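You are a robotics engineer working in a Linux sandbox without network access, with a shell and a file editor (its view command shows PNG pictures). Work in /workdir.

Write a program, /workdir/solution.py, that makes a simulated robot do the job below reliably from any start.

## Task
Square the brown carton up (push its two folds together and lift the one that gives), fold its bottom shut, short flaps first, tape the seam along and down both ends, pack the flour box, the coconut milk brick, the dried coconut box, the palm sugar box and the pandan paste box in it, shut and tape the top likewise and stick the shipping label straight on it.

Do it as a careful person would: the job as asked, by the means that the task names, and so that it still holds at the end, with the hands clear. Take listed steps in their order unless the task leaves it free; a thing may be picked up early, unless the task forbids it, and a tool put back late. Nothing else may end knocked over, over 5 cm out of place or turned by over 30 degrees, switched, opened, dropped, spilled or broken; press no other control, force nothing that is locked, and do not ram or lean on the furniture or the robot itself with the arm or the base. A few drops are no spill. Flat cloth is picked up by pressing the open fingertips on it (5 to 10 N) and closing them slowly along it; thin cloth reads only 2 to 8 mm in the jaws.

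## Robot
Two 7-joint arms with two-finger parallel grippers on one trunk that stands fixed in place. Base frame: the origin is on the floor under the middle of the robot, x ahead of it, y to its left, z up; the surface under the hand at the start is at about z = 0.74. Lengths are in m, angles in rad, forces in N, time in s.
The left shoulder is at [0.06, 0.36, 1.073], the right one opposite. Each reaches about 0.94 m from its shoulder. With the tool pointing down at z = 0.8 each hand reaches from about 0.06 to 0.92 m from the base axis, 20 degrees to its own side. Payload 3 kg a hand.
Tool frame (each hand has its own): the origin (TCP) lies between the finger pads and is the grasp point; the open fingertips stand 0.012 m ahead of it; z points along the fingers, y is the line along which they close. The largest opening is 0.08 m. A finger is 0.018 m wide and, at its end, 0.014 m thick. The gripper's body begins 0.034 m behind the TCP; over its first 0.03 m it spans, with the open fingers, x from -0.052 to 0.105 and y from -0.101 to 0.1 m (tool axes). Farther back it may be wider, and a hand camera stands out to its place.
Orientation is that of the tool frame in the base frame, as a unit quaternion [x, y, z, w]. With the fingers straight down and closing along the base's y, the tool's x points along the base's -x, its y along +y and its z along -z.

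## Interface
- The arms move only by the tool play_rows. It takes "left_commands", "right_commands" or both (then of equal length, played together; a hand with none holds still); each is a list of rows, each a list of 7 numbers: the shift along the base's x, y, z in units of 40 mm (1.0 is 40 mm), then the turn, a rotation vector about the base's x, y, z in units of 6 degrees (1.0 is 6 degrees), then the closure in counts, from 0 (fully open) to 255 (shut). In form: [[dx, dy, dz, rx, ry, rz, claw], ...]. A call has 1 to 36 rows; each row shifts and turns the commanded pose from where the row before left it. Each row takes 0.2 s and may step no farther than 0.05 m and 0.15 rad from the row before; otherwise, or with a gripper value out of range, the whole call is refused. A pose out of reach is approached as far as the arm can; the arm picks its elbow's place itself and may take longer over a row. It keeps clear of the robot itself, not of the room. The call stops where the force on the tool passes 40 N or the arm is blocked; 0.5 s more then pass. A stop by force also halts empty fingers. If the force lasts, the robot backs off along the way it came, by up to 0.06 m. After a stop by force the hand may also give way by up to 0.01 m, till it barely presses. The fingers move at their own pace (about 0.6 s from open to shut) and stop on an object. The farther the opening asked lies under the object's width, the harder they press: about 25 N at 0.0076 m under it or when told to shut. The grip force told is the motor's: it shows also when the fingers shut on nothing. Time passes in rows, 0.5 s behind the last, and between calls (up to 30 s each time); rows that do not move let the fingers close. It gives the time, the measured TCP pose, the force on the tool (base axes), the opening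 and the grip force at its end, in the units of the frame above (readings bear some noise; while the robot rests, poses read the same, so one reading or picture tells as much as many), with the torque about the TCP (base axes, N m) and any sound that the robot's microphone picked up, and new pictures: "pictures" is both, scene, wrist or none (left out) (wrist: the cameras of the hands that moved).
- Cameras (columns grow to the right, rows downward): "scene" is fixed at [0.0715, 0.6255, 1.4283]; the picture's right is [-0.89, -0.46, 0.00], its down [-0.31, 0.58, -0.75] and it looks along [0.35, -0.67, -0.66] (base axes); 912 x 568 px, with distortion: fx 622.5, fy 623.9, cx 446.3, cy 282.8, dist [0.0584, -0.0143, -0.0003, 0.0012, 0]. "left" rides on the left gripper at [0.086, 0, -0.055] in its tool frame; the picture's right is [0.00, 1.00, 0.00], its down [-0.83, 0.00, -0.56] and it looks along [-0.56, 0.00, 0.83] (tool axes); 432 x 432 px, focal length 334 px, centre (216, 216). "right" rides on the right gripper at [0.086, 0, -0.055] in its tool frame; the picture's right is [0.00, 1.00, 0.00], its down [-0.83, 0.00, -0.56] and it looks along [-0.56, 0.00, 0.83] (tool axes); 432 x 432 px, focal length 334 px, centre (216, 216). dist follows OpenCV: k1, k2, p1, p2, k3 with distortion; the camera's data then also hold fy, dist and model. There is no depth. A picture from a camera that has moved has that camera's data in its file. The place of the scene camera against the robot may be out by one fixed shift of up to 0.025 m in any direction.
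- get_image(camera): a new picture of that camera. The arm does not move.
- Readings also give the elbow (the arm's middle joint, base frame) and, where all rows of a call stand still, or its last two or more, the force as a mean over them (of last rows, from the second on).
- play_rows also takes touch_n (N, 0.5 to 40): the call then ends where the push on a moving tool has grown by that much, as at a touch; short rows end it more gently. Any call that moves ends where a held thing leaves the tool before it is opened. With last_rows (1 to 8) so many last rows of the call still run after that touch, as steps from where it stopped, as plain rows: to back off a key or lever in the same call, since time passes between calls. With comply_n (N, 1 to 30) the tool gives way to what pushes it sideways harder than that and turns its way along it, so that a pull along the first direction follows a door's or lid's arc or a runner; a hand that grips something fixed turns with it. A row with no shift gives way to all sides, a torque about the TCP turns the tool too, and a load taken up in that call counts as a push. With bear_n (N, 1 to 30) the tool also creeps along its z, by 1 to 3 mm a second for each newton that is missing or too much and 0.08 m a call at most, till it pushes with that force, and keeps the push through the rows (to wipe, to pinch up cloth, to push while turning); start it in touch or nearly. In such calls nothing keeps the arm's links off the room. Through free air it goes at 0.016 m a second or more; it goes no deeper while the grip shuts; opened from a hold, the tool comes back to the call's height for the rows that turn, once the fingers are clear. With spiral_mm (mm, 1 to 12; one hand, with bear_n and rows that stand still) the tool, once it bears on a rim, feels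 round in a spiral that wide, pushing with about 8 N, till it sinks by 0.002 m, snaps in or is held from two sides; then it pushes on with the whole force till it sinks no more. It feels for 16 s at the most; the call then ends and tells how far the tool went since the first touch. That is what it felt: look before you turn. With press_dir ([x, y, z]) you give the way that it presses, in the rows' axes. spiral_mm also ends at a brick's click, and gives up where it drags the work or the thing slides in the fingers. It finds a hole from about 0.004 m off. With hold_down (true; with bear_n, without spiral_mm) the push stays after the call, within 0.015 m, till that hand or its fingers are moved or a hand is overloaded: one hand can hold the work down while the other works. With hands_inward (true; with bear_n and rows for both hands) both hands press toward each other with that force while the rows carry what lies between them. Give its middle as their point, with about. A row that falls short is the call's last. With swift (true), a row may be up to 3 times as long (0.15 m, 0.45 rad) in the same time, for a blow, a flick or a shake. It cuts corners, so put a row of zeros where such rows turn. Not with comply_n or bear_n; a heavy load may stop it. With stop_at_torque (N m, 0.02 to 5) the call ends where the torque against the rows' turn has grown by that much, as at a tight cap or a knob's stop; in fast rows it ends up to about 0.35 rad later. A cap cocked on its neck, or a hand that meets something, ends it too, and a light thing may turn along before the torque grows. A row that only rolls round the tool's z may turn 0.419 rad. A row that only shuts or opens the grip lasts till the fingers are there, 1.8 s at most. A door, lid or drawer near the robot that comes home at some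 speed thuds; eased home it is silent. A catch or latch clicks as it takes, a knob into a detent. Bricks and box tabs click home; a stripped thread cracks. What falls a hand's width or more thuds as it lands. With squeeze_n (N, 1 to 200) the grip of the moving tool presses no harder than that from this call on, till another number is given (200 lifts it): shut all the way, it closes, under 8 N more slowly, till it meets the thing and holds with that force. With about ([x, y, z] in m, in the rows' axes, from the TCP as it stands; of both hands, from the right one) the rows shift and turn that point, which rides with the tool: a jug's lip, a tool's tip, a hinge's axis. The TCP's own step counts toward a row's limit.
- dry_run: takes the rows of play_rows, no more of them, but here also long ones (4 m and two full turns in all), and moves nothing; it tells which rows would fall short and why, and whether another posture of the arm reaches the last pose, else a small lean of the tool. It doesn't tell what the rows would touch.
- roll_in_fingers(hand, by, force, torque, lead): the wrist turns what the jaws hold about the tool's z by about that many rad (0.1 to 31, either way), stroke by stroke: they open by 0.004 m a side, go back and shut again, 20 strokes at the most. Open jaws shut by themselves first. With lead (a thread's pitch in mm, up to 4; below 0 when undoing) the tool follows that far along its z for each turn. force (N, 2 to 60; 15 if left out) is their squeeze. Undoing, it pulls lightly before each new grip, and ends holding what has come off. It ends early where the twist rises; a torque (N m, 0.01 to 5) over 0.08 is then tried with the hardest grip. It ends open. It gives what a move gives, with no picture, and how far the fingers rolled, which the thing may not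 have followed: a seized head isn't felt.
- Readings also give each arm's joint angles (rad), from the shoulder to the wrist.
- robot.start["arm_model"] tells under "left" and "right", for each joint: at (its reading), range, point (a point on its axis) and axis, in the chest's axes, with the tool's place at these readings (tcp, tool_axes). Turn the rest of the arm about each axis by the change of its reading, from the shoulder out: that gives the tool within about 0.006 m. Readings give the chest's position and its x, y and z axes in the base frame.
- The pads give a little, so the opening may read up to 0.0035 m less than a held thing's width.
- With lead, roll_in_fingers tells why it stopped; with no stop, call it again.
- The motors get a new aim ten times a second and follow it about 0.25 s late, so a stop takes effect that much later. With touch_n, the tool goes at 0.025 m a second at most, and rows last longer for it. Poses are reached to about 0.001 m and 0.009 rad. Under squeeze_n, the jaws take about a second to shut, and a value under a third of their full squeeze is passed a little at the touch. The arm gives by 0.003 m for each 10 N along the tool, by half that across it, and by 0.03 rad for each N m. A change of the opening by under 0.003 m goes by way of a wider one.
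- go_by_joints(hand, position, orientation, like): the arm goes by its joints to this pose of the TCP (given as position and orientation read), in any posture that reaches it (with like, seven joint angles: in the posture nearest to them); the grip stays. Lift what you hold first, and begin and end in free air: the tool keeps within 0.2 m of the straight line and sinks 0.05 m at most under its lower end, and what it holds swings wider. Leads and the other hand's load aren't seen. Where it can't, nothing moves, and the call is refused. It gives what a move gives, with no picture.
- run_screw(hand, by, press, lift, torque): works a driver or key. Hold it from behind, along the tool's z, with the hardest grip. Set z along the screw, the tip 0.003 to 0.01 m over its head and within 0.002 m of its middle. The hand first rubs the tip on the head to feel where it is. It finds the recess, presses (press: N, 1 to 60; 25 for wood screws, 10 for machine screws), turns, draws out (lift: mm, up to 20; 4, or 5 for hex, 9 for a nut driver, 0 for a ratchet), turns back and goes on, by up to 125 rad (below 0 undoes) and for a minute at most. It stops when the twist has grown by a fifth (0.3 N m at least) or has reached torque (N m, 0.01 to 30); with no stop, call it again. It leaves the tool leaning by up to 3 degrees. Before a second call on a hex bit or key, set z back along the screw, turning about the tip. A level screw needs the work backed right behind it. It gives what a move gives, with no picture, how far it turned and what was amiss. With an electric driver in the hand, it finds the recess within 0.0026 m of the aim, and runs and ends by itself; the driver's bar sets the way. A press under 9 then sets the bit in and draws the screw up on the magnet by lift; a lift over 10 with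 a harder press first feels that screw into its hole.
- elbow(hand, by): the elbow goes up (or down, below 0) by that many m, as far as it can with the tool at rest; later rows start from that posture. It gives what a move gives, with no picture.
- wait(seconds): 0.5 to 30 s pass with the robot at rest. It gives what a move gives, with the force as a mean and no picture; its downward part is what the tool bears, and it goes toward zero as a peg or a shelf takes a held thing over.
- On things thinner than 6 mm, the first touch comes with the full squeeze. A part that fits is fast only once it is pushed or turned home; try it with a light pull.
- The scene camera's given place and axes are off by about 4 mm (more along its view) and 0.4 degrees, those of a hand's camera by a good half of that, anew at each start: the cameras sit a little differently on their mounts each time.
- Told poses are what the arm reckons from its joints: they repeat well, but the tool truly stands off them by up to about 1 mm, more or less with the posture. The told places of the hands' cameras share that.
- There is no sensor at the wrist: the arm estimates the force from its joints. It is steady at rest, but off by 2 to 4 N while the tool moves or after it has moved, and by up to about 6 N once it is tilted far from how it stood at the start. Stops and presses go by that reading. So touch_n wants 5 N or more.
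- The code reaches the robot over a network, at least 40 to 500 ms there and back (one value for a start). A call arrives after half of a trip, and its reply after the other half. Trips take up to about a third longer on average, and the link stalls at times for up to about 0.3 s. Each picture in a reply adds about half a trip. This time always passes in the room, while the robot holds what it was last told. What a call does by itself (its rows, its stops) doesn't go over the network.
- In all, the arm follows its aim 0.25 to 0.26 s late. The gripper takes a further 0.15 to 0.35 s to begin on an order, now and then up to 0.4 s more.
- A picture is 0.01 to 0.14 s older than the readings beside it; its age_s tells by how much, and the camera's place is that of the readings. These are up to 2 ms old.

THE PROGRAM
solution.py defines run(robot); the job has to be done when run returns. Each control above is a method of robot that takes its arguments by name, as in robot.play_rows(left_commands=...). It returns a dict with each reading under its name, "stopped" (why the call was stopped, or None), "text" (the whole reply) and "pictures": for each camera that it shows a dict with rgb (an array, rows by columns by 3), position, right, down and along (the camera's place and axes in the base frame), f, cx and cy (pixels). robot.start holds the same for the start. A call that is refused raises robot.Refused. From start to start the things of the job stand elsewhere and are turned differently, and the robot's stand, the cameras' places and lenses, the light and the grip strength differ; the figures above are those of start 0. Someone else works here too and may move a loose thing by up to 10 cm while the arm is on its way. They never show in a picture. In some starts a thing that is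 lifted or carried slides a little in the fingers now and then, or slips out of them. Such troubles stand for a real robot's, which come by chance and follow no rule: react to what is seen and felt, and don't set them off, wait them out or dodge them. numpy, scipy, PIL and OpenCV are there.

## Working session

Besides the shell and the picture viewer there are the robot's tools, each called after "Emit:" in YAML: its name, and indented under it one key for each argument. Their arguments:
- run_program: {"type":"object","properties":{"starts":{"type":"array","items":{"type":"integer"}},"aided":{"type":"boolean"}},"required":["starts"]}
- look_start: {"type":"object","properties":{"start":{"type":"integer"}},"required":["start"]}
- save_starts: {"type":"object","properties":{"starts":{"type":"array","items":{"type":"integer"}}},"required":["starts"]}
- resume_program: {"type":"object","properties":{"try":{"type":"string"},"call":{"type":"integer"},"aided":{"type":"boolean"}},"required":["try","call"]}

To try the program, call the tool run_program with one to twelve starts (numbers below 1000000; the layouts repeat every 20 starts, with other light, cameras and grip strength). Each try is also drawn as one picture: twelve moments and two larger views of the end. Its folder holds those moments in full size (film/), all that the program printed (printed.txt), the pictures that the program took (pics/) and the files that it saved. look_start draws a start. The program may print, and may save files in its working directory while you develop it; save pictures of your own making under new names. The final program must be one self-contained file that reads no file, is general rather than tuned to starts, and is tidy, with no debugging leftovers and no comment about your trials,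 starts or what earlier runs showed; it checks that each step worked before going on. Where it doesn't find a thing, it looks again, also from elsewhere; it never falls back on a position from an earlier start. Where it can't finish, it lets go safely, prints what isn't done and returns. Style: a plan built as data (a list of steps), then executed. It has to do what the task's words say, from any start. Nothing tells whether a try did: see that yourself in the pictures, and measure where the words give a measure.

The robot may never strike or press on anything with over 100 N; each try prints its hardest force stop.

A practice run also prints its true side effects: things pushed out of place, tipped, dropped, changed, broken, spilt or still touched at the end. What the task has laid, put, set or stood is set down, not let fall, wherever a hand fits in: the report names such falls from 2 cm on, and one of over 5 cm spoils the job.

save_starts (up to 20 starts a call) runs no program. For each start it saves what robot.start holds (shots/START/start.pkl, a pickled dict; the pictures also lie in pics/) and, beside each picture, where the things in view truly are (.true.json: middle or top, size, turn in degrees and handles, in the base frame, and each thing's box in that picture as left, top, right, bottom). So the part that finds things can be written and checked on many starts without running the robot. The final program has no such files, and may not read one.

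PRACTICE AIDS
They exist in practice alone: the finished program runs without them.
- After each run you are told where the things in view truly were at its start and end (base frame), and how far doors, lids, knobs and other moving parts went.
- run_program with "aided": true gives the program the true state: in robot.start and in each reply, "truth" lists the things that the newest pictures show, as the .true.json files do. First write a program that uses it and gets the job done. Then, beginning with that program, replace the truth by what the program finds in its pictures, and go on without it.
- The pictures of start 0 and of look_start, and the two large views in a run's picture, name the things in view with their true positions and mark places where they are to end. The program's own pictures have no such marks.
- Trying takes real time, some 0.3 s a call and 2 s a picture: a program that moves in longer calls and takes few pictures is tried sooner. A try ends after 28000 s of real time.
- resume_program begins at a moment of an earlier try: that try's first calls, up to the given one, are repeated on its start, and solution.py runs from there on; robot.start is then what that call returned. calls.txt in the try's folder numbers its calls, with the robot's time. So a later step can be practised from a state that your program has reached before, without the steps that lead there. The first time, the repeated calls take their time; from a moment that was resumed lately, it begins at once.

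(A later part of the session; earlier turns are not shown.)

```bash
cd /workdir; ls; wc -l src/*; cat src/tape.py
```

```text
__pycache__
bak
bk.py
ce
cl
ed.py
ends.py
exp
fin.sh
final.py
geo.py
kin.py
layouts.pk
ld.py
lg
lg2
lg3
lg4
lg5
lgs
mk.sh
mk20
mksum.py
mock.py
mont.py
pics
pm.py
reach.py
rooms.py
rp.py
runs
shots
solution.py
src
st.py
start0
tb
tools.py
vt.py
vt1.py
vt2.py
vt3.py
vt4.py
      1 src/PARTS
    246 src/bench.py
    276 src/carton.py
     15 src/consts.py
    208 src/core.py
     94 src/dev.py
      6 src/head.py
    140 src/label.py
      0 src/old
    339 src/pack.py
     52 src/plan.py
    213 src/tape.py
    265 src/vision.py
   1855 total


TAIL = 0.057                                  # how far the roller runs down each end
RIPS = {'first end': 3, 'seam': 9, 'last end': 3}     # how often the tape is heard, at least, when it sticks
TAPING_YAW, TAPING_Y = -49, -0.12             # any farther left, the right wrist would meet the left shoulder
EMPTY_DRIFT = -0.004                          # the empty carton swings this far aside as the roller presses on its last end
GUN_GRIP = A([0.031, 0, 0.002])
TAKING_PITCH, CARRYING_PITCH = 20, 45         # the gun tips in the fingers until its handle rests against the hand
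GUN_WAY = A([0.58, -0.5, 1.2]), tool(heading(17) - UP, [0, -1, 0])


def gun_axes(tilt, travel):
    """The gun with its head down, leading the handle by tilt degrees."""
    x, y = travel * sd(tilt) - UP * cd(tilt), -travel * cd(tilt) - UP * sd(tilt)
    return np.column_stack([x, y, np.cross(x, y)])


def gun_grasp(pitch):
    return tool([sd(pitch), 0, -cd(pitch)], [-1, 0, 0])


def on_handle(place, pitch, up=0.):
    G = turn(UP, place[3])
    pose = A([*place[:2], TABLE + GUN_LEVEL + up]) + G @ GUN_GRIP, G @ gun_grasp(pitch)
    return unfolded('right', *pose) if up else pose


def over_handle(place):
    """High over the handle, but no nearer to the shoulder than the arm can fold."""
    p, R = on_handle(place, 30, 0.28)
    return A([max(p[0], 0.53), min(p[1], -0.47), p[2]]), R


class Taper(Folder):
    """Works the tape gun with the right hand."""

    gun_home = None                           # where the gun belongs while it is out

    def swing_for_gun(self, hold, nearest):
        """Sets the carton at the slant at which the right arm reaches both ends with the gun."""
        hand = np.vstack([hand_hull(on_handle(self.places['gun'], pitch), 0.06) for pitch in (0, TAKING_PITCH)])

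        def merit(spots):
            return np.minimum(self.room_by_carton(hand, spots, TAPING_YAW), 0.012) - 0.2 * np.maximum(0, spots[:, 1] - TAPING_Y)

        self.move_carton(TAPING_YAW, self.roll, hold, hold, nearest, merit)

    def take_gun(self):
        def close_view(place):
            p, R = on_handle(place, 0, 0.15)
            return 'right', (p + heading(place[3]) * 0.015, R)

        place = self.find('gun', close_view)
        self.path(right=[(*on_handle(place, TAKING_PITCH, 0.09), claw(0.055)), on_handle(place, TAKING_PITCH, 0.03)])
        require(not self.go('right', *on_handle(place, TAKING_PITCH), step=0.005, touch_n=15), 'something is in the way of the handle')
        self.grip('right', 255, squeeze_n=14)
        show(self, 'gun gripped')  #dev
        require(0.016 < self.width('right') < 0.027, 'the fingers have missed the handle')
        self.held, self.holder = 'gun', 'right'
        if self.gun_home is None:
            self.gun_home = place
        self.go('right', *on_handle(place + [*heading(place[3]) * 0.01, 0], TAKING_PITCH, 0.095), step=0.008, hold=2, roughly=True)
        self.grip('right', 255, squeeze_n=200)
        self.path(right=[on_handle(place, TAKING_PITCH, 0.15), over_handle(place), GUN_WAY], step=0.03)
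        require(0.016 < self.width('right') < 0.027, 'the gun is not in the fingers')

    def put_gun_back(self):
        if self.held != 'gun':
            self.take_gun()
        home = self.gun_home
        self.path(right=[over_handle(home), on_handle(home, TAKING_PITCH, 0.15), on_handle(home, TAKING_PITCH, 0.1)], step=0.03, roughly=True)
        self.go('right', *on_handle(home, TAKING_PITCH, 0.075), step=0.008, roughly=True)
        self.go('right', *on_handle(home, TAKING_PITCH, 0.001), step=0.005, squeeze_n=14, touch_n=15)
        show(self, 'gun down')  #dev
        self.held, self.gun_home, self.places['gun'] = None, None, home
        self.grip('right', claw(0.05))
        self.path(right=[unfolded('right', self.p['right'] + UP * 0.06, self.R['right']), on_handle(home, 0, 0.15)], step=0.02, squeeze_n=200, roughly=True)

    def press_down(self, p, R, least, most):
        """The left hand presses the carton down, its fingertips as near to p as a force between these two brings them."""
        p, free = p - R[:, 2] * TIP, self.force('left')[2]
        self.go('left', p + UP * 0.002, R, step=0.008, hold=2)
        for _ in range(5):
            force = self.force('left')[2] - free
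            deeper = np.clip(self.pos('left')[2] - p[2] + 0.0008, (least - force) * 0.0004, (most - force) * 0.0004)
            if deeper < 0.0008:
                break
            self.by('left', -UP * min(deeper, 0.005), step=0.002, hold=2)
        show(self, f'held {force:.0f}', ['left'])  #dev
        require(force > least / 2, 'the carton is not under the left hand')

    def roller_offset(self, w):
        """How far along w the left camera sees the roller from where it would be if the gun lay as usual in the fingers."""
        roller = self.pos('right') + self.rot('right') @ gun_grasp(CARRYING_PITCH).T @ (ROLLER - GUN_GRIP)
        offsets = np.arange(-0.04, 0.04, 0.001)
        scores = likeness([self.view('left')], roller_shape(), A([*roller, bearing(w) - 90]), np.outer(offsets, w), [0], 1)[0]
        vouch_gun(self, GUN_GRIP, gun_grasp(45)); note('   roller', round(offsets[scores.argmax()] * 1000), round(scores.max(), 2))  #dev
        require(scores.max() > LEAST_SCORE['roller'], 'the roller is not to be seen')
        return offsets[scores.argmax()]

    def run_tape(self):
        """Runs the tape up one end, along the seam and down the other end, and cuts it."""
        c, u, w = self.carton()
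        top, t = c + UP * (RIM + BOARD), -u
        end, ride, lift = LENGTH / 2 + BOARD + ROLLER_RADIUS, ROLLER_RADIUS - 0.002, [0.]
        rips, pitch = dict.fromkeys(RIPS, 0), CARRYING_PITCH

        def pose(along, up, tilt, aside=0.):
            G = gun_axes(tilt, t)
            return top + t * along + UP * up + w * aside + G @ (GUN_GRIP - ROLLER), G @ gun_grasp(pitch)

        def roll(*spots, stretch=None, step=0.005):
            """Moves the roller through these spots; the sound of the tape tells how much of a stretch has stuck."""
            self.sounds = ''
            self.path(right=[pose(*spot) for spot in spots], step=step, spin=0.05, hold=3)
            if stretch:
                rips[stretch] += self.sounds.count('rip')
            _heard[0] = ''; show(self, spots[-1]); note('         ', f3([(self.force('right') - free) @ v for v in (t, w, UP)], 1), 'shift', f3([0, lift[0] * 1000], 1), f"w{self.width('right')*1000:.1f}"); fl(self)  #dev

        def bear(along, tilt, newtons, tries=1):
            """Rolls on along the seam and corrects the height by the force."""
            for _ in range(tries):
                roll((along, ride + lift[0], tilt), stretch='seam')
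                missing = newtons - self.force('right')[2] + free[2]
                if abs(missing) < 1.5:
                    return
                lift[0] -= np.clip(missing * 0.0004, -0.003, 0.003)
                require(lift[0] > -0.016, 'the roller does not meet the carton')

        def wall(side, tilt, heights, stretch, aside=0.):
            """Rolls over an end wall, and over it again, harder and then to either side, where the tape has not stuck."""
            for squeeze, shift in ((0.011, 0), (0.014, 0), (0.014, -0.009), (0.015, 0.009)):
                afresh = [(side * end, heights[-1], tilt, aside), (side * end, heights[0], tilt, aside + shift)] if shift else []
                roll(*afresh, *((side * (end - squeeze), up, tilt, aside + shift) for up in heights), stretch=stretch, step=0.004)
                if rips[stretch] >= RIPS[stretch]:
                    break
            return squeeze, aside + shift

        straddling, steadying = tool(-UP, t), tool(-heading(80) * sd(35) - UP * cd(35), heading(80))
        away = A([c[0] + 0.05, c[1] + 0.42, 1.08]), steadying, 255
        self.path(right=[pose(-end - 0.03, 0.03, 45)], left=[(top + t * 0.08 + UP * 0.2, straddling, 0)], hold=2)
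        pitch += math.degrees(self.roller_offset(w) / (ROLLER - GUN_GRIP)[0])
        self.go('left', top + t * 0.08 + UP * 0.1, squeeze_n=200, hold=2)
        self.press_down(top + t * 0.08, straddling, 18, 28)
        for steep in (53, 49, 45):
            if self.reaches(right=[pose(-end - 0.015, 0, steep), pose(-end - 0.01, -TAIL, steep), pose(-end + 0.014, -0.007, steep)]):
                break
        self.path(right=[pose(-end - 0.015, 0, steep), pose(-end - 0.01, -TAIL, steep)], step=0.02, hold=3)
        free = self.force('right')
        wall(-1, steep, (-TAIL, -0.007, -TAIL, -0.012), 'first end')
        require(rips['first end'] > 0, 'the tape does not catch')
        roll((-end - 0.002, -0.004, steep), (-end - 0.002, 0.012, 30), (-end + 0.008, 0.018, 18), (-0.112, 0.018, 10), step=0.004)
        bear(-0.11, 10, 9, 4)
        bear(-0.05, 10, 9)
        self.flaps[self.roll > 0] = [90, 90]
        self.path(left=[(self.p['left'] + UP * 0.1, None), away], step=0.03)
        course = [(-0.11, 10), (-0.05, 10), (0, -5), (0.06, -15), (0.09, -20), (0.113, -25)]
        for along, tilt in course[2:]:
            bear(along, tilt, 9)
        if rips['seam'] < RIPS['seam']:
            for along, tilt in course[::-1] + course:
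                bear(along, tilt, 11)
        for steep in (-73, -69, -65, -61):
            corner = (0.117, 0.018, -28), (end, 0.016, -50), (end + 0.008, 0.006, steep)
            if self.reaches(right=[pose(*spot) for spot in (*corner, (end + 0.008, -0.014, steep), (end - 0.012, -TAIL, steep))]):
                break
        roll(*corner)
        spot = top + w * 0.045 - t * 0.055
        self.go('left', spot + UP * 0.05 + w * 0.02, hold=2)
        self.press_down(spot, steadying, 17, 22)
        drift = 0 if self.packed else EMPTY_DRIFT
        roll((end + 0.008, -0.014, steep, drift))
        for squeeze in (0.011, 0.013, 0.015):
            if not rips['last end']:
                roll((end - squeeze, -0.014, steep, drift), stretch='last end', step=0.004)
        squeeze, drift = wall(1, steep, (-0.014, -TAIL), 'last end', drift)
        for tilt in (-54, -47, -41, -36, -31):
            roll((end - squeeze + 0.005, -TAIL, tilt, drift))
            if 'snap' in self.sounds:
                break
        self.path(right=[pose(end + 0.04, -TAIL, tilt), pose(end + 0.03, 0.04, tilt)], step=0.015, roughly=True)
        note('   unrolled', rips); show(self, 'off')  #dev
        self.path(left=[(spot + UP * 0.06 + w * 0.02, None), away], step=0.03)
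        self.path(right=[pose(0, 0.05, 0), GUN_WAY])
        show(self, 'way')  #dev

    def taped(self):
        """Looks whether tape lies along the seam and down both ends: it is warmer in colour than the card, or it shines."""
        views = self.measure_carton()
        c, u, w = self.carton()
        top = c + UP * (RIM + BOARD)

        def contrast(view, points):
            on, beside = (A([view.read(view.colours[colour], np.outer(aside, w), A(points)) for colour in ('warmth', 'light')])
                          for aside in ((-0.008, 0, 0.008), (-0.05, -0.04, 0.04, 0.05)))
            return np.max(on.mean(1) - np.median(beside, axis=1), axis=0)

        ends = [contrast(view, [top + s * u * (LENGTH / 2 + BOARD) - UP * down for down in (0.012, 0.03, 0.046)]) for view, (_, s) in zip(views, SIDES)]
        seam = np.max([contrast(view, [top + u * along for along in np.linspace(-0.105, 0.105, 11)]) for view in views], axis=0)
        note('   taped', f3(ends[0] * 100), '|', f3(seam * 100), '|', f3(ends[1] * 100))  #dev
        return np.min(ends) > 0.15 and np.sum(seam < 0.15) < 2

    def tape(self):
        if self.held:
            self.put_gun_back()
        self.untwist('right')
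        if not (self.troubled and self.flaps[self.roll > 0][1] == 90 and self.taped()):
            self.measure_carton()
            self.take_gun()
            self.run_tape()
        if self.gun_home is not None:
            self.put_gun_back()
        require(self.taped(), 'the tape has not stuck all along')wc: src/old: Is a directory
```

```bash
cd /workdir; ./tb 079; grep -n -i "gun" runs/079_start48/log.txt | head -60
```

```text
== start21
  1 push_folds_together:944 row 14 (left hand):  40 N  #19 |L 380 34 754 F -1 -1 0 w46 |R 452 -284 895 F 1 0 -1 w46
  1 push_folds_together:909,match_carton:811 carton is not to be seen from close by  #35 |L 392 140 1139 F 0 -0 0 w80 |R 391 -240 1139 F 0 2 0 w80
  2 set_square:970 row 13 (right hand):  40 N  #47 |L 491 58 755 F -1 -1 -1 w46 |R 578 -339 846 F 1 4 -1 w34
  4 fold_short_flaps:1071 row 15 (right hand):  40 N  #89 |L 487 51 957 F -2 1 7 w30 |R 450 -149 954 F -2 -1 3 w31
  4 measure_carton:825,match_carton:811 carton is not to be seen from close by  #103 |L 392 139 1139 F -0 0 -0 w80 |R 392 -239 1139 F 0 2 0 w80
  4 measure_carton:825,match_carton:811 carton is not to be seen from close by  #117 |L 393 140 1139 F 0 -1 -0 w80 |R 392 -240 1139 F -0 2 -1 w80
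  4 fold_short_flaps:1072 row 5 (right hand):  45 N  #131 |L 452 70 945 F -4 -0 7 w30 |R 428 -126 945 F -0 3 2 w30
== start28
  16 take_box:1503 row 6 (left hand): held thing left tool; commanded pose is n  #328 |L 720 86 803 F -2 -0 0 w20 |R 420 -420 1080 F 2 -1 -1 w80
  16 take_box:1503 row 9 (right hand): held thing left tool; commanded pose is   #390 |L 400 330 1080 F -2 -2 0 w80 |R 700 33 827 F 1 -1 0 w20
== start30
== start35
  15 take_box:1502,close_on:1414 something is in way of palm sugar box  #293 |L 399 331 1078 F -2 0 0 w80 |R 673 -215 798 F -1 -0 3 w65
== start36
  7 put_gun_back:1175 row 22 (right hand): held thing left tool; commanded pose is  #131 |L 488 299 1082 F -0 1 1 w0 |R 394 -514 868 F -2 4 0 w0 j4:0.05
  16 take_box:1502,close_on:1417 fingers have missed pandan paste box  #353 |L 323 290 772 F 1 3 1 w0 j4:0.06 |R 420 -420 1080 F 0 1 -1 w80
== start38
  21 run_tape:1245 row 12 (right hand): held thing left tool; commanded pose is  #407 |L 454 -46 1075 F 1 -0 -2 w80 |R 689 -411 1055 F 3 4 -2 w0 thud
  21 take_gun:1157,find:786 gun is not to be seen  #468 |L 530 150 1146 F -0 -0 2 w80 |R 547 -229 1175 F 3 5 -1 w80
  21 take_gun:1157,find:786 gun is not to be seen  #529 |L 529 149 1145 F -0 1 -0 w80 |R 547 -230 1176 F 2 4 -1 w80
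  21 take_gun:1157,find:786 gun is not to be seen  #590 |L 529 150 1145 F 0 -1 2 w80 |R 548 -229 1175 F 2 4 -2 w80
  21 take_gun:1157,find:786 gun is not to be seen  #651 |L 530 151 1143 F -0 0 -0 w80 |R 546 -229 1177 F 2 4 -1 w80
== start44
  12 take_box:1502,close_on:1414 something is in way of flour box  #203 |L 558 104 788 F 1 -1 -0 w68 |R 421 -423 1078 F 1 1 0 w80
  13  coconut milk brick is not to be seen in carton  #290 |L 577 -36 1139 F -0 -2 -0 w80 |R 577 -306 1140 F 0 1 -1 w80
  16 take_box:1503 row 8 (left hand): held thing left tool; commanded pose is n  #376 |L 662 210 816 F -0 -1 1 w16 |R 420 -419 1080 F 1 1 -1 w80
== start48
  13 reach_in:1542 row 19 (left hand): held thing left tool; commanded pose is   #218 |L 508 -24 1014 F 1 -4 0 w30 |R 421 -421 1077 F -0 -2 -1 w80 thud
  16 take_box:1503 row 8 (left hand): held thing left tool; commanded pose is n  #351 |L 722 84 814 F 1 -0 1 w15 |R 421 -420 1081 F -2 -1 -1 w80
  16 reach_in:1542 row 1 (right hand): held thing left tool; commanded pose is   #411 |L 399 330 1080 F 0 -1 2 w80 |R 701 53 848 F -2 -1 1 w0
  21 take_gun:1166 row 10 (right hand): held thing left tool; commanded pose is  #525 |L 427 -17 1139 F 1 1 1 w80 |R 559 -551 837 F -1 0 1 w5
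  21 run_tape:1288 row 25 (right hand): held thing left tool; commanded pose is  #588 |L 567 294 1079 F 0 -1 -0 w0 |R 580 -500 1200 F -1 0 1 w0 thud
  21 take_gun:1157,find:786 gun is not to be seen  #657 |L 530 150 1141 F 1 -1 1 w80 |R 549 -229 1174 F -1 0 1 w80
  21 take_gun:1157,find:786 gun is not to be seen  #726 |L 529 151 1141 F 2 -1 1 w80 |R 549 -229 1175 F -1 1 0 w80
  21 take_gun:1157,find:786 gun is not to be seen  #795 |L 530 150 1141 F 1 -2 2 w80 |R 549 -230 1175 F -2 0 1 w80
== start103
== start107
  16 set_down:1566,push_aside:1574 row 9 (left hand):  41 N  #337 |L 462 -60 838 F 0 4 4 w0 |R 420 -419 1079 F 1 -2 2 w80
  16 rearrange:1631,push_aside:1570 row 4 (right hand):  51 N  #356 |L 400 331 1080 F -1 0 -0 w80 |R 463 -39 831 F -1 -1 6 w80
== start108
  16 take_box:1502,close_on:1414 something is in way of pandan paste box  #311 |L 722 85 790 F -1 -1 -0 w50 |R 419 -420 1079 F 1 0 1 w80
== start116
  12 take_box:1502,close_on:1417 fingers have missed flour box  #193 |L 411 90 777 F 2 -2 1 w0 |R 418 -419 1079 F 0 -4 0 w80
10:   gun 1.24 @ 520 -556 10 err -2.8 3.2 -0.5 z 29 (s4)
45:6 swing it round for the gun #70 t=241 real=275
54:   gun 1.37 @ 519 -559 10 err -3.6 -0.4 0.2 z 29 (s19)
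55:  [gun gripped] #91 |L 427 -19 1139 F 1 -0 1 w80 |R 550 -554 773 F -2 -2 2 w22
56:   gun in hand 3.3 0.1 -1.6 96.9 18.0 -4.7
111:  [gun down] #135 |L 566 301 1081 F -2 -1 1 w0 |R 550 -554 774 F -2 0 12 w22 j3:0.13
273:20 swing it round for the gun #501 t=1289 real=1365
282:   gun 1.40 @ 522 -559 11 err -3.2 0.2 -0.2 z 29 (s87)
283:  [gun gripped] #524 |L 427 -17 1139 F 1 0 0 w80 |R 553 -553 771 F -1 -1 2 w22
285:TROUBLE ['tape:1313', 'take_gun:1166', 'go:185', 'path:170'] stopped in row 10 (right hand): the held thing left the tool; the commanded pose is now the measured one
288:   gun 1.36 @ 516 -568 10 err -3.8 -0.6 0.1 z 29 (s90)
289:  [gun gripped] #543 |L 429 -23 1139 F 2 0 1 w80 |R 547 -563 770 F -0 -1 2 w22
290:   gun in hand 4.4 0.2 -1.4 98.7 17.5 1.6
356:   gun 0.47 @ 513 -676 51 err 8.0 42.4 -23.5 !! z 49 (s94)
357:   gun 0.44 @ 662 471 0  (s98)
361:   gun 0.10 @ 647 367 -46  (s99)
362:   gun 0.46 @ 669 504 1  (s103)
366:   gun 0.10 @ 692 399 -21  (s104)
367:   gun 0.49 @ 499 -714 73  (s108)
368:   gun 0.56 @ 511 -700 73 err 6.4 18.1 -1.9 !! z 49 (s109)
369:   gun 0.46 @ 662 471 -0  (s113)
373:   gun 0.10 @ 649 368 -47  (s114)
374:   gun 0.45 @ 671 503 1  (s118)
378:   gun 0.09 @ 690 395 -19  (s119)
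379:   gun 0.48 @ 499 -714 73  (s123)
380:TROUBLE ['tape:1316', 'put_gun_back:1173', 'take_gun:1157', 'find:786'] the gun is not to be seen
384:   gun 0.53 @ 514 -707 72 err 8.8 11.2 -3.0 !! z 49 (s126)
385:   gun 0.44 @ 663 471 0  (s130)
389:   gun 0.10 @ 649 368 -47  (s131)
390:   gun 0.46 @ 670 503 0  (s135)
394:   gun 0.10 @ 690 394 -18  (s136)
395:   gun 0.48 @ 500 -711 73  (s140)
396:   gun 0.55 @ 513 -696 73 err 7.7 22.3 -2.1 !! z 49 (s141)
397:   gun 0.46 @ 661 471 -0  (s145)
401:   gun 0.10 @ 647 366 -47  (s146)
402:   gun 0.46 @ 673 504 0  (s150)
406:   gun 0.10 @ 691 395 -19  (s151)
407:   gun 0.48 @ 499 -714 73  (s155)
408:TROUBLE ['tape:1316', 'put_gun_back:1173', 'take_gun:1157', 'find:786'] the gun is not to be seen
412:   gun 0.55 @ 511 -700 73 err 6.0 18.0 -2.0 !! z 49 (s158)
413:   gun 0.44 @ 664 471 0  (s162)
417:   gun 0.11 @ 647 366 -46  (s163)
418:   gun 0.43 @ 664 504 -0  (s167)
422:   gun 0.10 @ 690 395 -19  (s168)
423:   gun 0.48 @ 499 -713 73  (s172)
424:   gun 0.54 @ 516 -701 72 err 10.8 17.0 -2.8 !! z 49 (s173)
425:   gun 0.47 @ 660 471 -0  (s177)
429:   gun 0.09 @ 611 359 -43  (s178)
430:   gun 0.46 @ 669 504 0  (s182)
434:   gun 0.10 @ 690 395 -19  (s183)
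435:   gun 0.48 @ 499 -713 73  (s187)
436:TROUBLE ['tape:1316', 'put_gun_back:1173', 'take_gun:1157', 'find:786'] the gun is not to be seen
```

```bash
cd /workdir; cat src/core.py src/consts.py src/bench.py src/plan.py
```

```text
import contextlib
import itertools
import math
import re

import cv2
import numpy as np
from scipy.spatial.transform import Rotation as Rot

cv2.setNumThreads(1)
A = np.array
UP = A([0., 0., 1.])
HANDS = ('left', 'right')
DOWN = A([[-1., 0., 0.], [0., 1., 0.], [0., 0., -1.]])
TIP = 0.012                                   # fingertips ahead of the TCP
CAM_AT = A([0.086, 0., -0.055])               # hand camera in the tool frame
CAM_AXES = np.column_stack([[0, 1, 0], [-0.828, 0, -0.5607], [-0.5607, 0, 0.828]])


class Trouble(Exception):
    """A step did not work out."""


class Slipped(Trouble):
    """A held thing left the fingers."""


def require(condition, complaint):
    if not condition:
        raise Trouble(complaint)


def sd(deg):
    return np.sin(np.radians(deg))


def cd(deg):
    return np.cos(np.radians(deg))


def unit(v):
    v = A(v, float)
    return v / np.linalg.norm(v)


def turn(axis, deg):
    return Rot.from_rotvec(unit(axis) * math.radians(deg)).as_matrix()


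def heading(deg):
    return A([cd(deg), sd(deg), 0.])


def bearing(v):
    return math.degrees(math.atan2(v[1], v[0]))


def wrap(deg, period=360.):
    return (deg + period / 2) % period - period / 2


def angle_between(R0, R1):
    return math.degrees(Rot.from_matrix(R1 @ R0.T).magnitude())


def tool(z, camera):
    """Tool orientation with the fingers along z and the camera on the given side."""
    z = unit(z)
    x = unit(A(camera, float) - z * (A(camera, float) @ z))
    return np.column_stack([x, np.cross(z, x), z])


def view_pose(eye, target, right=(0, 1, 0)):
    """Tool pose that puts the hand's camera at eye, looking at target."""
    along = unit(A(target) - A(eye))
    r = unit(A(right, float) - along * (A(right, float) @ along))
    R = Rot.from_matrix(np.column_stack([r, np.cross(along, r), along]) @ CAM_AXES.T).as_matrix()
    return A(eye) - R @ CAM_AT, R


def claw(opening):
    return int(round(np.clip(255 * (1 - opening / 0.08), 0, 255)))


class Arms:
    """Moves to absolute poses on top of play_rows; keeps the commanded pose of each hand."""

    def __init__(self, robot):
        self.robot = robot
        self.last = robot.start
        self.sounds = ''
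        self.p, self.R, self.c = {}, {}, {}
        for h in HANDS:
            self.sync(h)
            self.c[h] = 255 if self.last[h + '_finger_force'] > 3 else claw(self.width(h))

    def call(self, control, **arguments):
        watchdog()  #dev
        reply = getattr(self.robot, control)(**arguments)
        self.last = {**self.last, **reply}
        self.sounds += ' '.join(line for line in reply['text'].split('\n') if line.startswith('heard'))
        return reply

    def pos(self, h):
        return A(self.last[h + '_position'], float)

    def rot(self, h):
        return Rot.from_quat(self.last[h + '_orientation']).as_matrix()

    def force(self, h):
        return A(self.last[h + '_ft_force'], float)

    def width(self, h):
        return self.last[h + '_gripper_width']

    def joints(self, h):
        return A(self.last[h + '_joint angles'], float)

    def sync(self, h):
        self.p[h], self.R[h] = self.pos(h), self.rot(h)

    def _interpolate(self, paths, step, spin):
        """Poses and closures row by row; a waypoint is (position, orientation[, closure]), None for no change."""
        now = {h: (self.p[h], self.R[h], self.c[h]) for h in paths}
        rows = []
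        for k in range(max(map(len, paths.values()))):
            legs, n = {}, 1
            for h, path in paths.items():
                p0, R0, c0 = now[h]
                w = path[min(k, len(path) - 1)]
                p = p0 if w[0] is None else A(w[0], float)
                R = R0 if w[1] is None else w[1]
                c = w[2] if len(w) > 2 else c0
                rv = Rot.from_matrix(R @ R0.T).as_rotvec()
                n = max(n, math.ceil(np.linalg.norm(p - p0) / step - 1e-6), math.ceil(np.linalg.norm(rv) / spin - 1e-6))
                legs[h], now[h] = (p0, p - p0, R0, rv, c), (p, R, c)
            for i in range(1, n + 1):
                rows.append({h: (p0 + d * i / n, Rot.from_rotvec(rv * i / n).as_matrix() @ R0, c)
                             for h, (p0, d, R0, rv, c) in legs.items()})
        return rows

    def _commands(self, rows):
        out = {}
        for h in rows[0]:
            p0, R0, out[h + '_commands'] = self.p[h], self.R[h], []
            for row in rows:
                p, R, c = row[h]
                rv = Rot.from_matrix(R @ R0.T).as_rotvec()
                out[h + '_commands'].append([*map(float, (p - p0) / 0.04), *map(float, np.degrees(rv) / 6), int(c)])
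                p0, R0 = p, R
        return out

    def path(self, left=None, right=None, step=0.04, spin=0.12, hold=0, roughly=False, **options):
        """Follows the waypoints. True if a touch that was asked for ended the move; any other stop is trouble."""
        rows = self._interpolate({h: v for h, v in (('left', left), ('right', right)) if v is not None}, step, spin)
        rows, goal, setbacks = rows + rows[-1:] * hold, rows[-1], 0
        while rows:
            reply = self.call('play_rows', **self._commands(rows[:36]), **options)
            why, short = reply['stopped'], dict(re.findall(r'(left|right) hand out of reach\D*(\d+)', reply['text']))
            played = min([36, len(rows), *map(int, short.values())])
            for h, pose in rows[played - 1].items():
                self.p[h], self.R[h], self.c[h] = pose
            if why:
                note('STOPPED', why)  #dev
                touched, slipped = 'as was asked' in why, 'left the tool' in why
                for h in rows[0] if touched or slipped else HANDS:
                    self.sync(h)
                if touched:
                    return True
                raise (Slipped if slipped else Trouble)(why)
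            rows, setbacks = rows[played:], setbacks + bool(short)
            for h in short:
                note('SHORT', len(rows), [l[:160] for l in reply['text'].split('\n') if 'short' in l])  #dev
                self.sync(h)
                there = np.linalg.norm(self.p[h] - goal[h][0]) < 0.009 and angle_between(self.R[h], goal[h][1]) < 1.6
                if there or setbacks > 2 or not rows:
                    require(there or roughly, f'the {h} hand cannot get there')
                    rows = [{k: pose for k, pose in row.items() if k != h} for row in rows if len(row) > 1]
            if short and rows:                        # a row that falls short ends the call; the way goes on from a later one
                rows = rows[min(2, len(rows) - 1):]
                rows = self._interpolate({h: [pose] for h, pose in rows[0].items()}, step, spin) + rows[1:]
        return False

    def go(self, h, p=None, R=None, c=None, **kw):
        return self.path(**{h: [(p, R) if c is None else (p, R, c)]}, **kw)

    def by(self, h, d, **kw):
        return self.go(h, self.p[h] + A(d), **kw)

    def grip(self, h, c, **kw):
        return self.go(h, None, None, c, **kw)

    def jump(self, h, p, R, like):
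        """Goes by the joints, to the posture nearest to the given one."""
        self.call('go_by_joints', hand=h, position=[*map(float, p)], orientation=[*map(float, Rot.from_matrix(R).as_quat())], like=list(like))
        self.sync(h)

    def reaches(self, **paths):
        return 'fall short' not in self.call('dry_run', **self._commands(self._interpolate(paths, 4, 4)))['text']

    def raise_elbow(self, h):
        self.call('elbow', hand=h, by=0.2)

    def wait(self, seconds):
        self.call('wait', seconds=seconds)

    def picture(self, camera):
        return self.call('get_image', camera=camera)['pictures'][camera]


TABLE = 0.74
LENGTH, WIDTH, BOARD = 0.24, 0.17, 0.0035     # carton: hinge to hinge, and its board
FLAP, TAPE = 0.086, 0.048
RIM = 0.051                                   # hinges of the long flaps from the carton's middle
SHORT_RIM = 0.047                             # hinges of the short flaps
STAND = {0: 0.0883, -90: 0.136, 90: 0.0535}   # its middle over the table: on its side, bottom up, top up
BOXES = {'flour box': (0.12, 0.055, 0.04), 'coconut milk brick': (0.08, 0.05, 0.036), 'dried coconut box': (0.10, 0.055, 0.038),
         'palm sugar box': (0.07, 0.052, 0.034), 'pandan paste box': (0.085, 0.034, 0.034)}
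LABEL, FEEDER = (0.114, 0.076), (0.118, 0.12, 0.075)
FEEDER_BEHIND = 0.0255                        # the feeder's middle from the label's
GUN_LEVEL = 0.029                             # the gun's middle plane over the table
ROLL, ROLLER = A([0.129, 0.025, 0.]), A([0.235, -0.034, 0.])   # from the handle's middle: x to the head, z up as it lies
ROLL_RADIUS, ROLLER_RADIUS = 0.055, 0.012


SIDES = (('left', -1), ('right', 1))
PARKED = {'left': A([0.40, 0.33, 1.08]), 'right': A([0.42, -0.42, 1.08])}
SHOULDER = {'left': A([0.06, 0.36, 1.073]), 'right': A([0.06, -0.36, 1.073])}
WRIST = 0.207                                 # the wrist behind the TCP
TIGHTEST, WIDEST = 0.31, 0.76                 # how near to its shoulder and how far from it a wrist gets with ease
EASY_POSTURE = (0, -0.4, 0, 2.5, 0, 1.0, 0)
HANDY = A([0.48, -0.10])                      # where both arms work on the carton with most ease
LEAST_SCORE = {'carton': 0.15, 'gun': 0.9, 'label': 0.8, 'pusher': 0.55, 'roller': 0.35, **dict.fromkeys(BOXES, 0.62)}
LEAFLET_SLOPE = 63


def hand_hull(pose, opening):
    """Points on the outside of a hand at this pose."""
    points = [(x, y * (opening / 2 + out), z) for x in (-0.009, 0.009) for y in (-1, 1) for out, z in ((0, TIP), (0.014, TIP), (0.026, -0.025))]
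    points += [(x * (0.032 if abs(y) < 0.06 else 0.02), y, z) for x in (-1, 1) for y in np.linspace(-0.102, 0.102, 9) for z in (-0.037, -0.11)]
    points += [(-0.052, y, z) for y in (-0.018, 0.018) for z in (-0.05, -0.088)]
    points += [(x, y, z) for x in (0.08, 0.11) for y in (-0.013, 0.013) for z in (-0.055, -0.085)]
    points += [(x, y, -0.155) for x in (-0.028, 0.028) for y in (0.075, 0.105)]
    points += ring((0, 0, -0.15), 0.05, 8) + ring((0, 0, -0.21), 0.06, 8)
    return pose[0] + A(points) @ pose[1].T


def wrist_hull(h, pose):
    """Points on the underside of the wrist's housing, which lies toward the shoulder and stands out toward the other arm."""
    p, z, points = pose[0], pose[1][:, 2], []
    for swivel in (-20, 0, 20):
        inward = turn(z, swivel) @ tool(z, SHOULDER[h] - p)[:, 0]
        across = np.cross(inward, z) * np.sign(SHOULDER[h][1])
        points += [p - z * WRIST + inward * 0.088 + across * aside + (z * cd(a) + inward * sd(a)) * 0.06
                   for aside in (-0.05, 0, 0.045, 0.09, 0.13) for a in (-45, 0, 30, 60, 90)]
    return A(points)


def arm_span(h, p, R):
    """How far the wrist is from its shoulder at this pose."""
    return np.linalg.norm(p - R[:, 2] * WRIST - SHOULDER[h])


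def unfolded(h, p, R):
    """The pose, moved outward where the arm cannot fold as tightly as it would take."""
    wrist = p - R[:, 2] * WRIST - SHOULDER[h]
    needed = math.sqrt(max(TIGHTEST ** 2 - wrist[2] ** 2, 0))
    return p + A([*wrist[:2], 0]) * max(0, needed / np.linalg.norm(wrist[:2]) - 1), R


def distance(points, place, middle, length, width, height):
    """How far each set of points keeps from a block that stands at place; below zero inside it."""
    beyond = np.abs((points - place[:3]) @ turn(UP, place[3]) - [*middle, 0]) - [length / 2, width / 2, height]
    return (np.linalg.norm(np.maximum(beyond, 0), axis=-1) + np.minimum(beyond.max(-1), 0)).min(-1)


def wrist_yaw(R):
    """How far a hand is turned about the vertical, counted through the middle of the wrist's range."""
    x, y, z, w = Rot.from_matrix(R @ DOWN.T).as_quat()
    return wrap(2 * math.degrees(math.atan2(z, w)) - 35) + 35


class Bench(Arms):
    """What is known of the things on the table, how to look at them and how to get about between them."""

    def __init__(self, robot):
        super().__init__(robot)
        self.offsets = {h: [] for h in HANDS}
        self.places, self.sizes = {}, dict(BOXES)     # a place is (x, y, z, yaw)
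        self.front, self.back = 0.25, 0.67            # the table's edge and the leaflet's foot, until they are seen
        self.roll, self.rolled_from, self.shear, self.flaps = 0, 0, 2, [[0, 0], [0, 0]]
        self.held, self.holder, self.troubled = None, None, False
        self.let_go_at = None                         # where the hand was when a box last left it
        self.packed = {}                              # for each box in the carton: from and to along its length, and the height of its top
        self.latest = None, None                      # when the carton was last measured, and the views of it

    def carton(self):
        """Its middle, the direction along it to the right and the direction across it, away from the robot."""
        x, y, _, yaw = self.places['carton']
        return A([x, y, TABLE + STAND[self.roll]]), heading(yaw), heading(yaw + 90)

    def carton_top(self):
        if self.roll == 0:
            return TABLE + 2 * BOARD + WIDTH * sd(self.shear)
        return TABLE + STAND[self.roll] + RIM + BOARD + FLAP * cd(self.flaps[self.roll > 0][1])

    def blocks(self, without=()):
        """The things in the way as (place, middle, length, width, height)."""
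        parts = {'label': [((FEEDER_BEHIND, 0), *FEEDER), ((0, 0), *LABEL, FEEDER[2])],
                 'gun': [((0, 0), 0.13, 0.024, 0.042), (ROLL[:2], 0.105, 0.105, 0.058), ((0.21, -0.005), 0.08, 0.085, 0.058)],
                 'pusher': [((0, 0), 0.068, 0.058, 0.047), ((0, 0), 0.028, 0.028, 0.082)],
                 'carton': [((0, 0), LENGTH + 2 * BOARD, WIDTH + 2 * BOARD, self.carton_top() - TABLE)],
                 **{name: [((0, 0), *size)] for name, size in self.sizes.items() if name not in self.packed}}
        return [(self.places[name], *part) for name in parts if name in self.places and name not in without for part in parts[name]]

    def room(self, points, blocks):
        """The least distance of each set of points from the blocks and the leaflet."""
        room = ((self.back - points[..., 0]) * sd(LEAFLET_SLOPE) + (points[..., 2] - TABLE) * cd(LEAFLET_SLOPE)).min(-1)
        for block in blocks:
            room = np.minimum(room, distance(points, *block))
        return room

    def room_by_carton(self, points, spots, yaw):
        """The same for the carton alone, as it would stand at each of these spots."""
        size = LENGTH + 2 * BOARD, WIDTH + 2 * BOARD, self.carton_top() - TABLE
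        return A([distance(points, A([*spot[:2], TABLE, yaw]), (0, 0), *size) for spot in spots])

    def route(self, h, p, R, closure=None):
        """Waypoints to a pose through the free air over the carton and short of the shelf."""
        height = self.carton_top() + (0.08 if self.held else 0.055)

        def climb(q, R):
            x = min(q[0], self.back - 0.07 + min(-0.05, 0.25 * R[0, 2]))
            steps = (q[0], q[1], max(q[2], 0.91)), (x, q[1], max(q[2], 0.98)), (x, q[1], max(q[2], height, 0.98))
            return [unfolded(h, A(step), R)[0] for step in steps]

        closure = self.c[h] if closure is None else closure
        if np.linalg.norm(p - self.p[h]) < 0.06 and angle_between(R, self.R[h]) < 45:
            return [(p, R, closure)] * 4
        up, down = climb(self.p[h], self.R[h]), climb(p, R)[::-1]
        midway = turn(UP, (wrist_yaw(self.R[h]) + wrist_yaw(R)) / 2) @ DOWN
        return [*((q, None) for q in up), ((up[-1] + down[0]) / 2, midway, closure), *((q, R) for q in down), (p, R)]

    def travel(self, closure=None, roughly=False, **poses):
        step, spin = (0.03, 0.1) if self.held else (0.048, 0.145)
        self.path(**{h: self.route(h, *pose, closure) for h, pose in poses.items()}, step=step, spin=spin, hold=1, roughly=roughly)

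    def untwist(self, h):
        self.travel(None if self.held else 0, True, **{h: (PARKED[h], DOWN)})
        self.jump(h, PARKED[h], DOWN, EASY_POSTURE)

    def ease(self):
        """Untwists an arm whose joints have wandered toward their ends."""
        for h in HANDS:
            if not self.held and (np.abs(self.joints(h)[[0, 2, 4]]) > [1.7, 1.3, 1.6]).any():
                self.untwist(h)
                note('   eased', h)  #dev

    def view(self, h):
        view = View(self.picture(h), self.offsets[h], self.width(h) > 0.079)
        snap(self, h, view)  #dev
        return view

    def look(self, **poses):
        self.travel(0, True, **poses)
        return [self.view(h) for h in poses]

    def shape(self, name):
        if name in BOXES:
            return box_shape(name, self.sizes[name])
        return carton_shape(self.roll, self.shear, self.flaps) if name == 'carton' else gun_shape() if name == 'gun' else label_shape()

    def overview(self, left, right):
        """Both cameras over the table, each given as (eye, x of the spot that it looks at)."""
        return self.look(**{h: view_pose(eye, [x, eye[1], TABLE]) for h, (eye, x) in (('left', left), ('right', right))})

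    def search(self, names, aside=0., views=()):
        """Looks over the whole table for these things; aside moves the viewpoints."""
        x = self.front + 0.16
        views = [*views, *self.overview(([x + 0.02, 0.12 + aside, 1.15], x + 0.2), ([x - 0.02, -0.45 + aside, 1.18], x + 0.1))]
        if len(views) < 4:
            views += self.overview(([x - 0.1, 0.22 + aside, 1.22], x + 0.06), ([x - 0.08, -0.16 + aside, 1.25], x + 0.1))
        for name in names:
            swing = 90 if name in BOXES else 70
            found = [fit([view], self.shape(name), [x + 0.07, view.eye[1], TABLE, 0], 0.26, swing, 0.009) for view in views]
            self.places[name], score = max(found, key=lambda f: f[1])
            self.places[name] = vouch(self, name, self.places[name], score, 0.02)  #dev

    def survey(self):
        """Finds the table's edge, the flat carton and everything that is needed."""
        for aside in (0, 0.06, -0.06):
            poses = {'left': view_pose([0.33, 0.20 + aside, 1.22], [0.52, 0.18 + aside, TABLE]),
                     'right': view_pose([0.33, -0.14 + aside, 1.25], [0.50, -0.12 + aside, TABLE])}
            self.path(**{h: [(*pose, 0)] for h, pose in poses.items()}, hold=2, roughly=True)
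            views = [self.view(h) for h in HANDS]
            self.places['carton'], score = fit(views, self.shape('carton'), [0.48, -0.03, TABLE, -90], 0.17, 30, 0.008)
            self.places['carton'] = vouch(self, 'carton', self.places['carton'], score, 0.02)  #dev
            if score > LEAST_SCORE['carton']:
                break
        require(score > LEAST_SCORE['carton'], 'the carton is not to be seen')
        x, y = self.places['carton'][:2]
        self.front = table_edge(views[:1], (x - 0.26, x - 0.08), (y + 0.16, 0.45), -1)
        self.back = table_edge(views[1:], (self.front + 0.39, self.front + 0.47), (-0.22, -0.02), 1)
        note('front', round(self.front, 3), 'back', round(self.back, 3))  #dev
        place, score = fit(views[:1], pusher_shape(), [x, y + 0.4, TABLE, -90], 0.2, 20, 0.007)
        vouch(self, 'wooden pusher', place, score, 0.01)  #dev
        if score > LEAST_SCORE['pusher']:
            self.places['pusher'] = place
        self.search([*BOXES, 'gun', 'label'], views=views)

    def find(self, name, close_view):
        """Looks at a thing from close by, following it until it is where the last look had it."""
        for attempt in range(6):
            expected = self.places[name]
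            h, pose = close_view(expected)
            views = self.look(**{h: pose})
            place, score = fit(views, self.shape(name), expected, 0.12, 90 if name in BOXES else 45, 0.006)
            if name in BOXES and score < 0.9:
                place, score = self.match_tipped(name, views, place, score)
            place = vouch(self, name, place, score, 0.005)  #dev
            if score < LEAST_SCORE[name]:
                self.search([name], (0, 0.07, -0.07)[attempt % 3])
                continue
            self.places[name] = place
            if np.linalg.norm(place[:2] - expected[:2]) < 0.025 and abs(wrap(place[3] - expected[3], 180)) < 25:
                return place
        raise Trouble(f'the {name} is not to be seen')

    def match_tipped(self, name, views, place, score):
        """The best match of a box that may have come to lie on another face."""
        length, width, height = BOXES[name]
        best = score + 0.1
        for size in {(length, width, height), (length, height, width), (width, height, length)} - {self.sizes[name]}:
            other, other_score = fit(views, box_shape(name, size), self.places[name], 0.12, 90, 0.006)
            note('      tipped?', size, round(other_score, 2))  #dev
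            if other_score > best:
                place, score, best, self.sizes[name] = other, other_score, other_score, size
        return place, score

    def match_carton(self, views):
        """Takes the carton's place from these views, or else from a look over the whole table; tells how far it has moved."""
        shape, expected = self.shape('carton'), self.places['carton']
        found = fit(views, shape, expected, 0.02, 6, 0.004), fit(views, shape, expected, 0.11, 25, 0.008)
        place, score = max(found, key=lambda f: f[1] - 0.3 * np.linalg.norm(f[0][:2] - expected[:2]))
        place = vouch(self, 'carton', place, score, 0.003)  #dev
        if score < LEAST_SCORE['carton']:
            x = self.front + 0.16
            views = self.overview(([x - 0.08, 0.14, 1.22], x + 0.04), ([x - 0.08, -0.24, 1.22], x + 0.04))
            place, score = fit(views, shape, [x + 0.02, -0.08, *expected[2:]], 0.2, 45, 0.008)
            self.places['carton'] = place if score > LEAST_SCORE['carton'] * 0.8 else expected
            self.places['carton'] = vouch(self, 'carton', self.places['carton'], score, 0.01)  #dev
            raise Trouble('the carton is not to be seen from close by')
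        self.places['carton'] = place
        return np.linalg.norm(place[:2] - expected[:2])

    def measure_carton(self, rolls=()):
        """Both hands look at the carton from over its ends; rolls: the faces that it may stand on, where that is in doubt."""
        if self.latest[0] == self.last['clock']:
            return self.latest[1]
        for _ in range(3):
            c, u, _ = self.carton()
            over = A([*c[:2], min(self.carton_top() + 0.245, 1.14)])
            views = self.look(**{h: (over + s * u * 0.135, tool(-UP, s * u)) for h, s in SIDES})
            if rolls:
                self.roll = max(rolls, key=lambda roll: fit(views, carton_shape(roll, 90, self.flaps), self.places['carton'], 0.11, 25, 0.008)[1])
            if self.match_carton(views) < 0.04:
                break
        self.latest = self.last['clock'], views
        return views


PLAN = [
    ('find everything', 'survey', ()),
    ('push the folds together', 'push_folds_together', ()),
    ('set the carton square', 'set_square', ()),
    ('turn it bottom up', 'move_carton', (-90, -90, ONTO_TOP, BOTTOM_UP, 0.40)),
    ('fold the short bottom flaps', 'fold_short_flaps', (30,)),
    ('fold the long bottom flaps', 'fold_long_flaps', ()),
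    ('swing it round for the gun', 'swing_for_gun', (BOTTOM_UP, 0.41)),
    ('tape the bottom', 'tape', ()),
    ('swing it back', 'move_carton', (-90, -90, BOTTOM_UP, ONTO_SIDE, 0.40)),
    ('turn it on its side', 'move_carton', (-90, 0, ONTO_SIDE, ONTO_BOTTOM, 0.40)),
    ('turn it top up', 'move_carton', (-90, 90, ONTO_BOTTOM, TOP_UP, 0.44)),
    ('set it clear of the boxes', 'make_room', ('flour box',)),
    ('pack the flour box', 'pack', ('flour box', 14, True)),
    ('pack the coconut milk brick', 'pack', ('coconut milk brick', 12, True)),
    ('pack the dried coconut box', 'pack', ('dried coconut box', 12, False)),
    ('pack the palm sugar box', 'pack', ('palm sugar box', 12, True)),
    ('pack the pandan paste box', 'pack', ('pandan paste box', 6, False)),
    ('set it within easy reach', 'move_carton', (-90, 90, TOP_UP, TOP_UP, 0.44)),
    ('fold the short top flaps', 'fold_short_flaps', (26,)),
    ('fold the long top flaps', 'fold_long_flaps', ()),
    ('swing it round for the gun', 'swing_for_gun', (TOP_UP, 0.43)),
    ('tape the top', 'tape', ()),
    ('stick the label on', 'stick_label', ()),
    ('take the hands away', 'park', ()),
]
ATTEMPTS = 5


def run(robot):
    worker = Worker(robot)
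    first = restore(worker)  #dev
    for number, (title, skill, arguments) in enumerate(PLAN):
        if number < first or number > LAST: continue  #dev
        begin(worker, number, title)  #dev
        for attempt in range(ATTEMPTS):
            worker.troubled = attempt > 0
            try:
                worker.ease()
                getattr(worker, skill)(*arguments)
                break
            except (Trouble, robot.Refused) as trouble:
                failed(worker, trouble)  #dev
                print(f'{title}: {trouble}'.split(';')[0])
                worker.recover(isinstance(trouble, Slipped))
        else:
            worker.give_up()
            print('Not done: ' + '; '.join(step[0] for step in PLAN[number:]))
            return
    begin(worker, 99, 'end')  #dev
```

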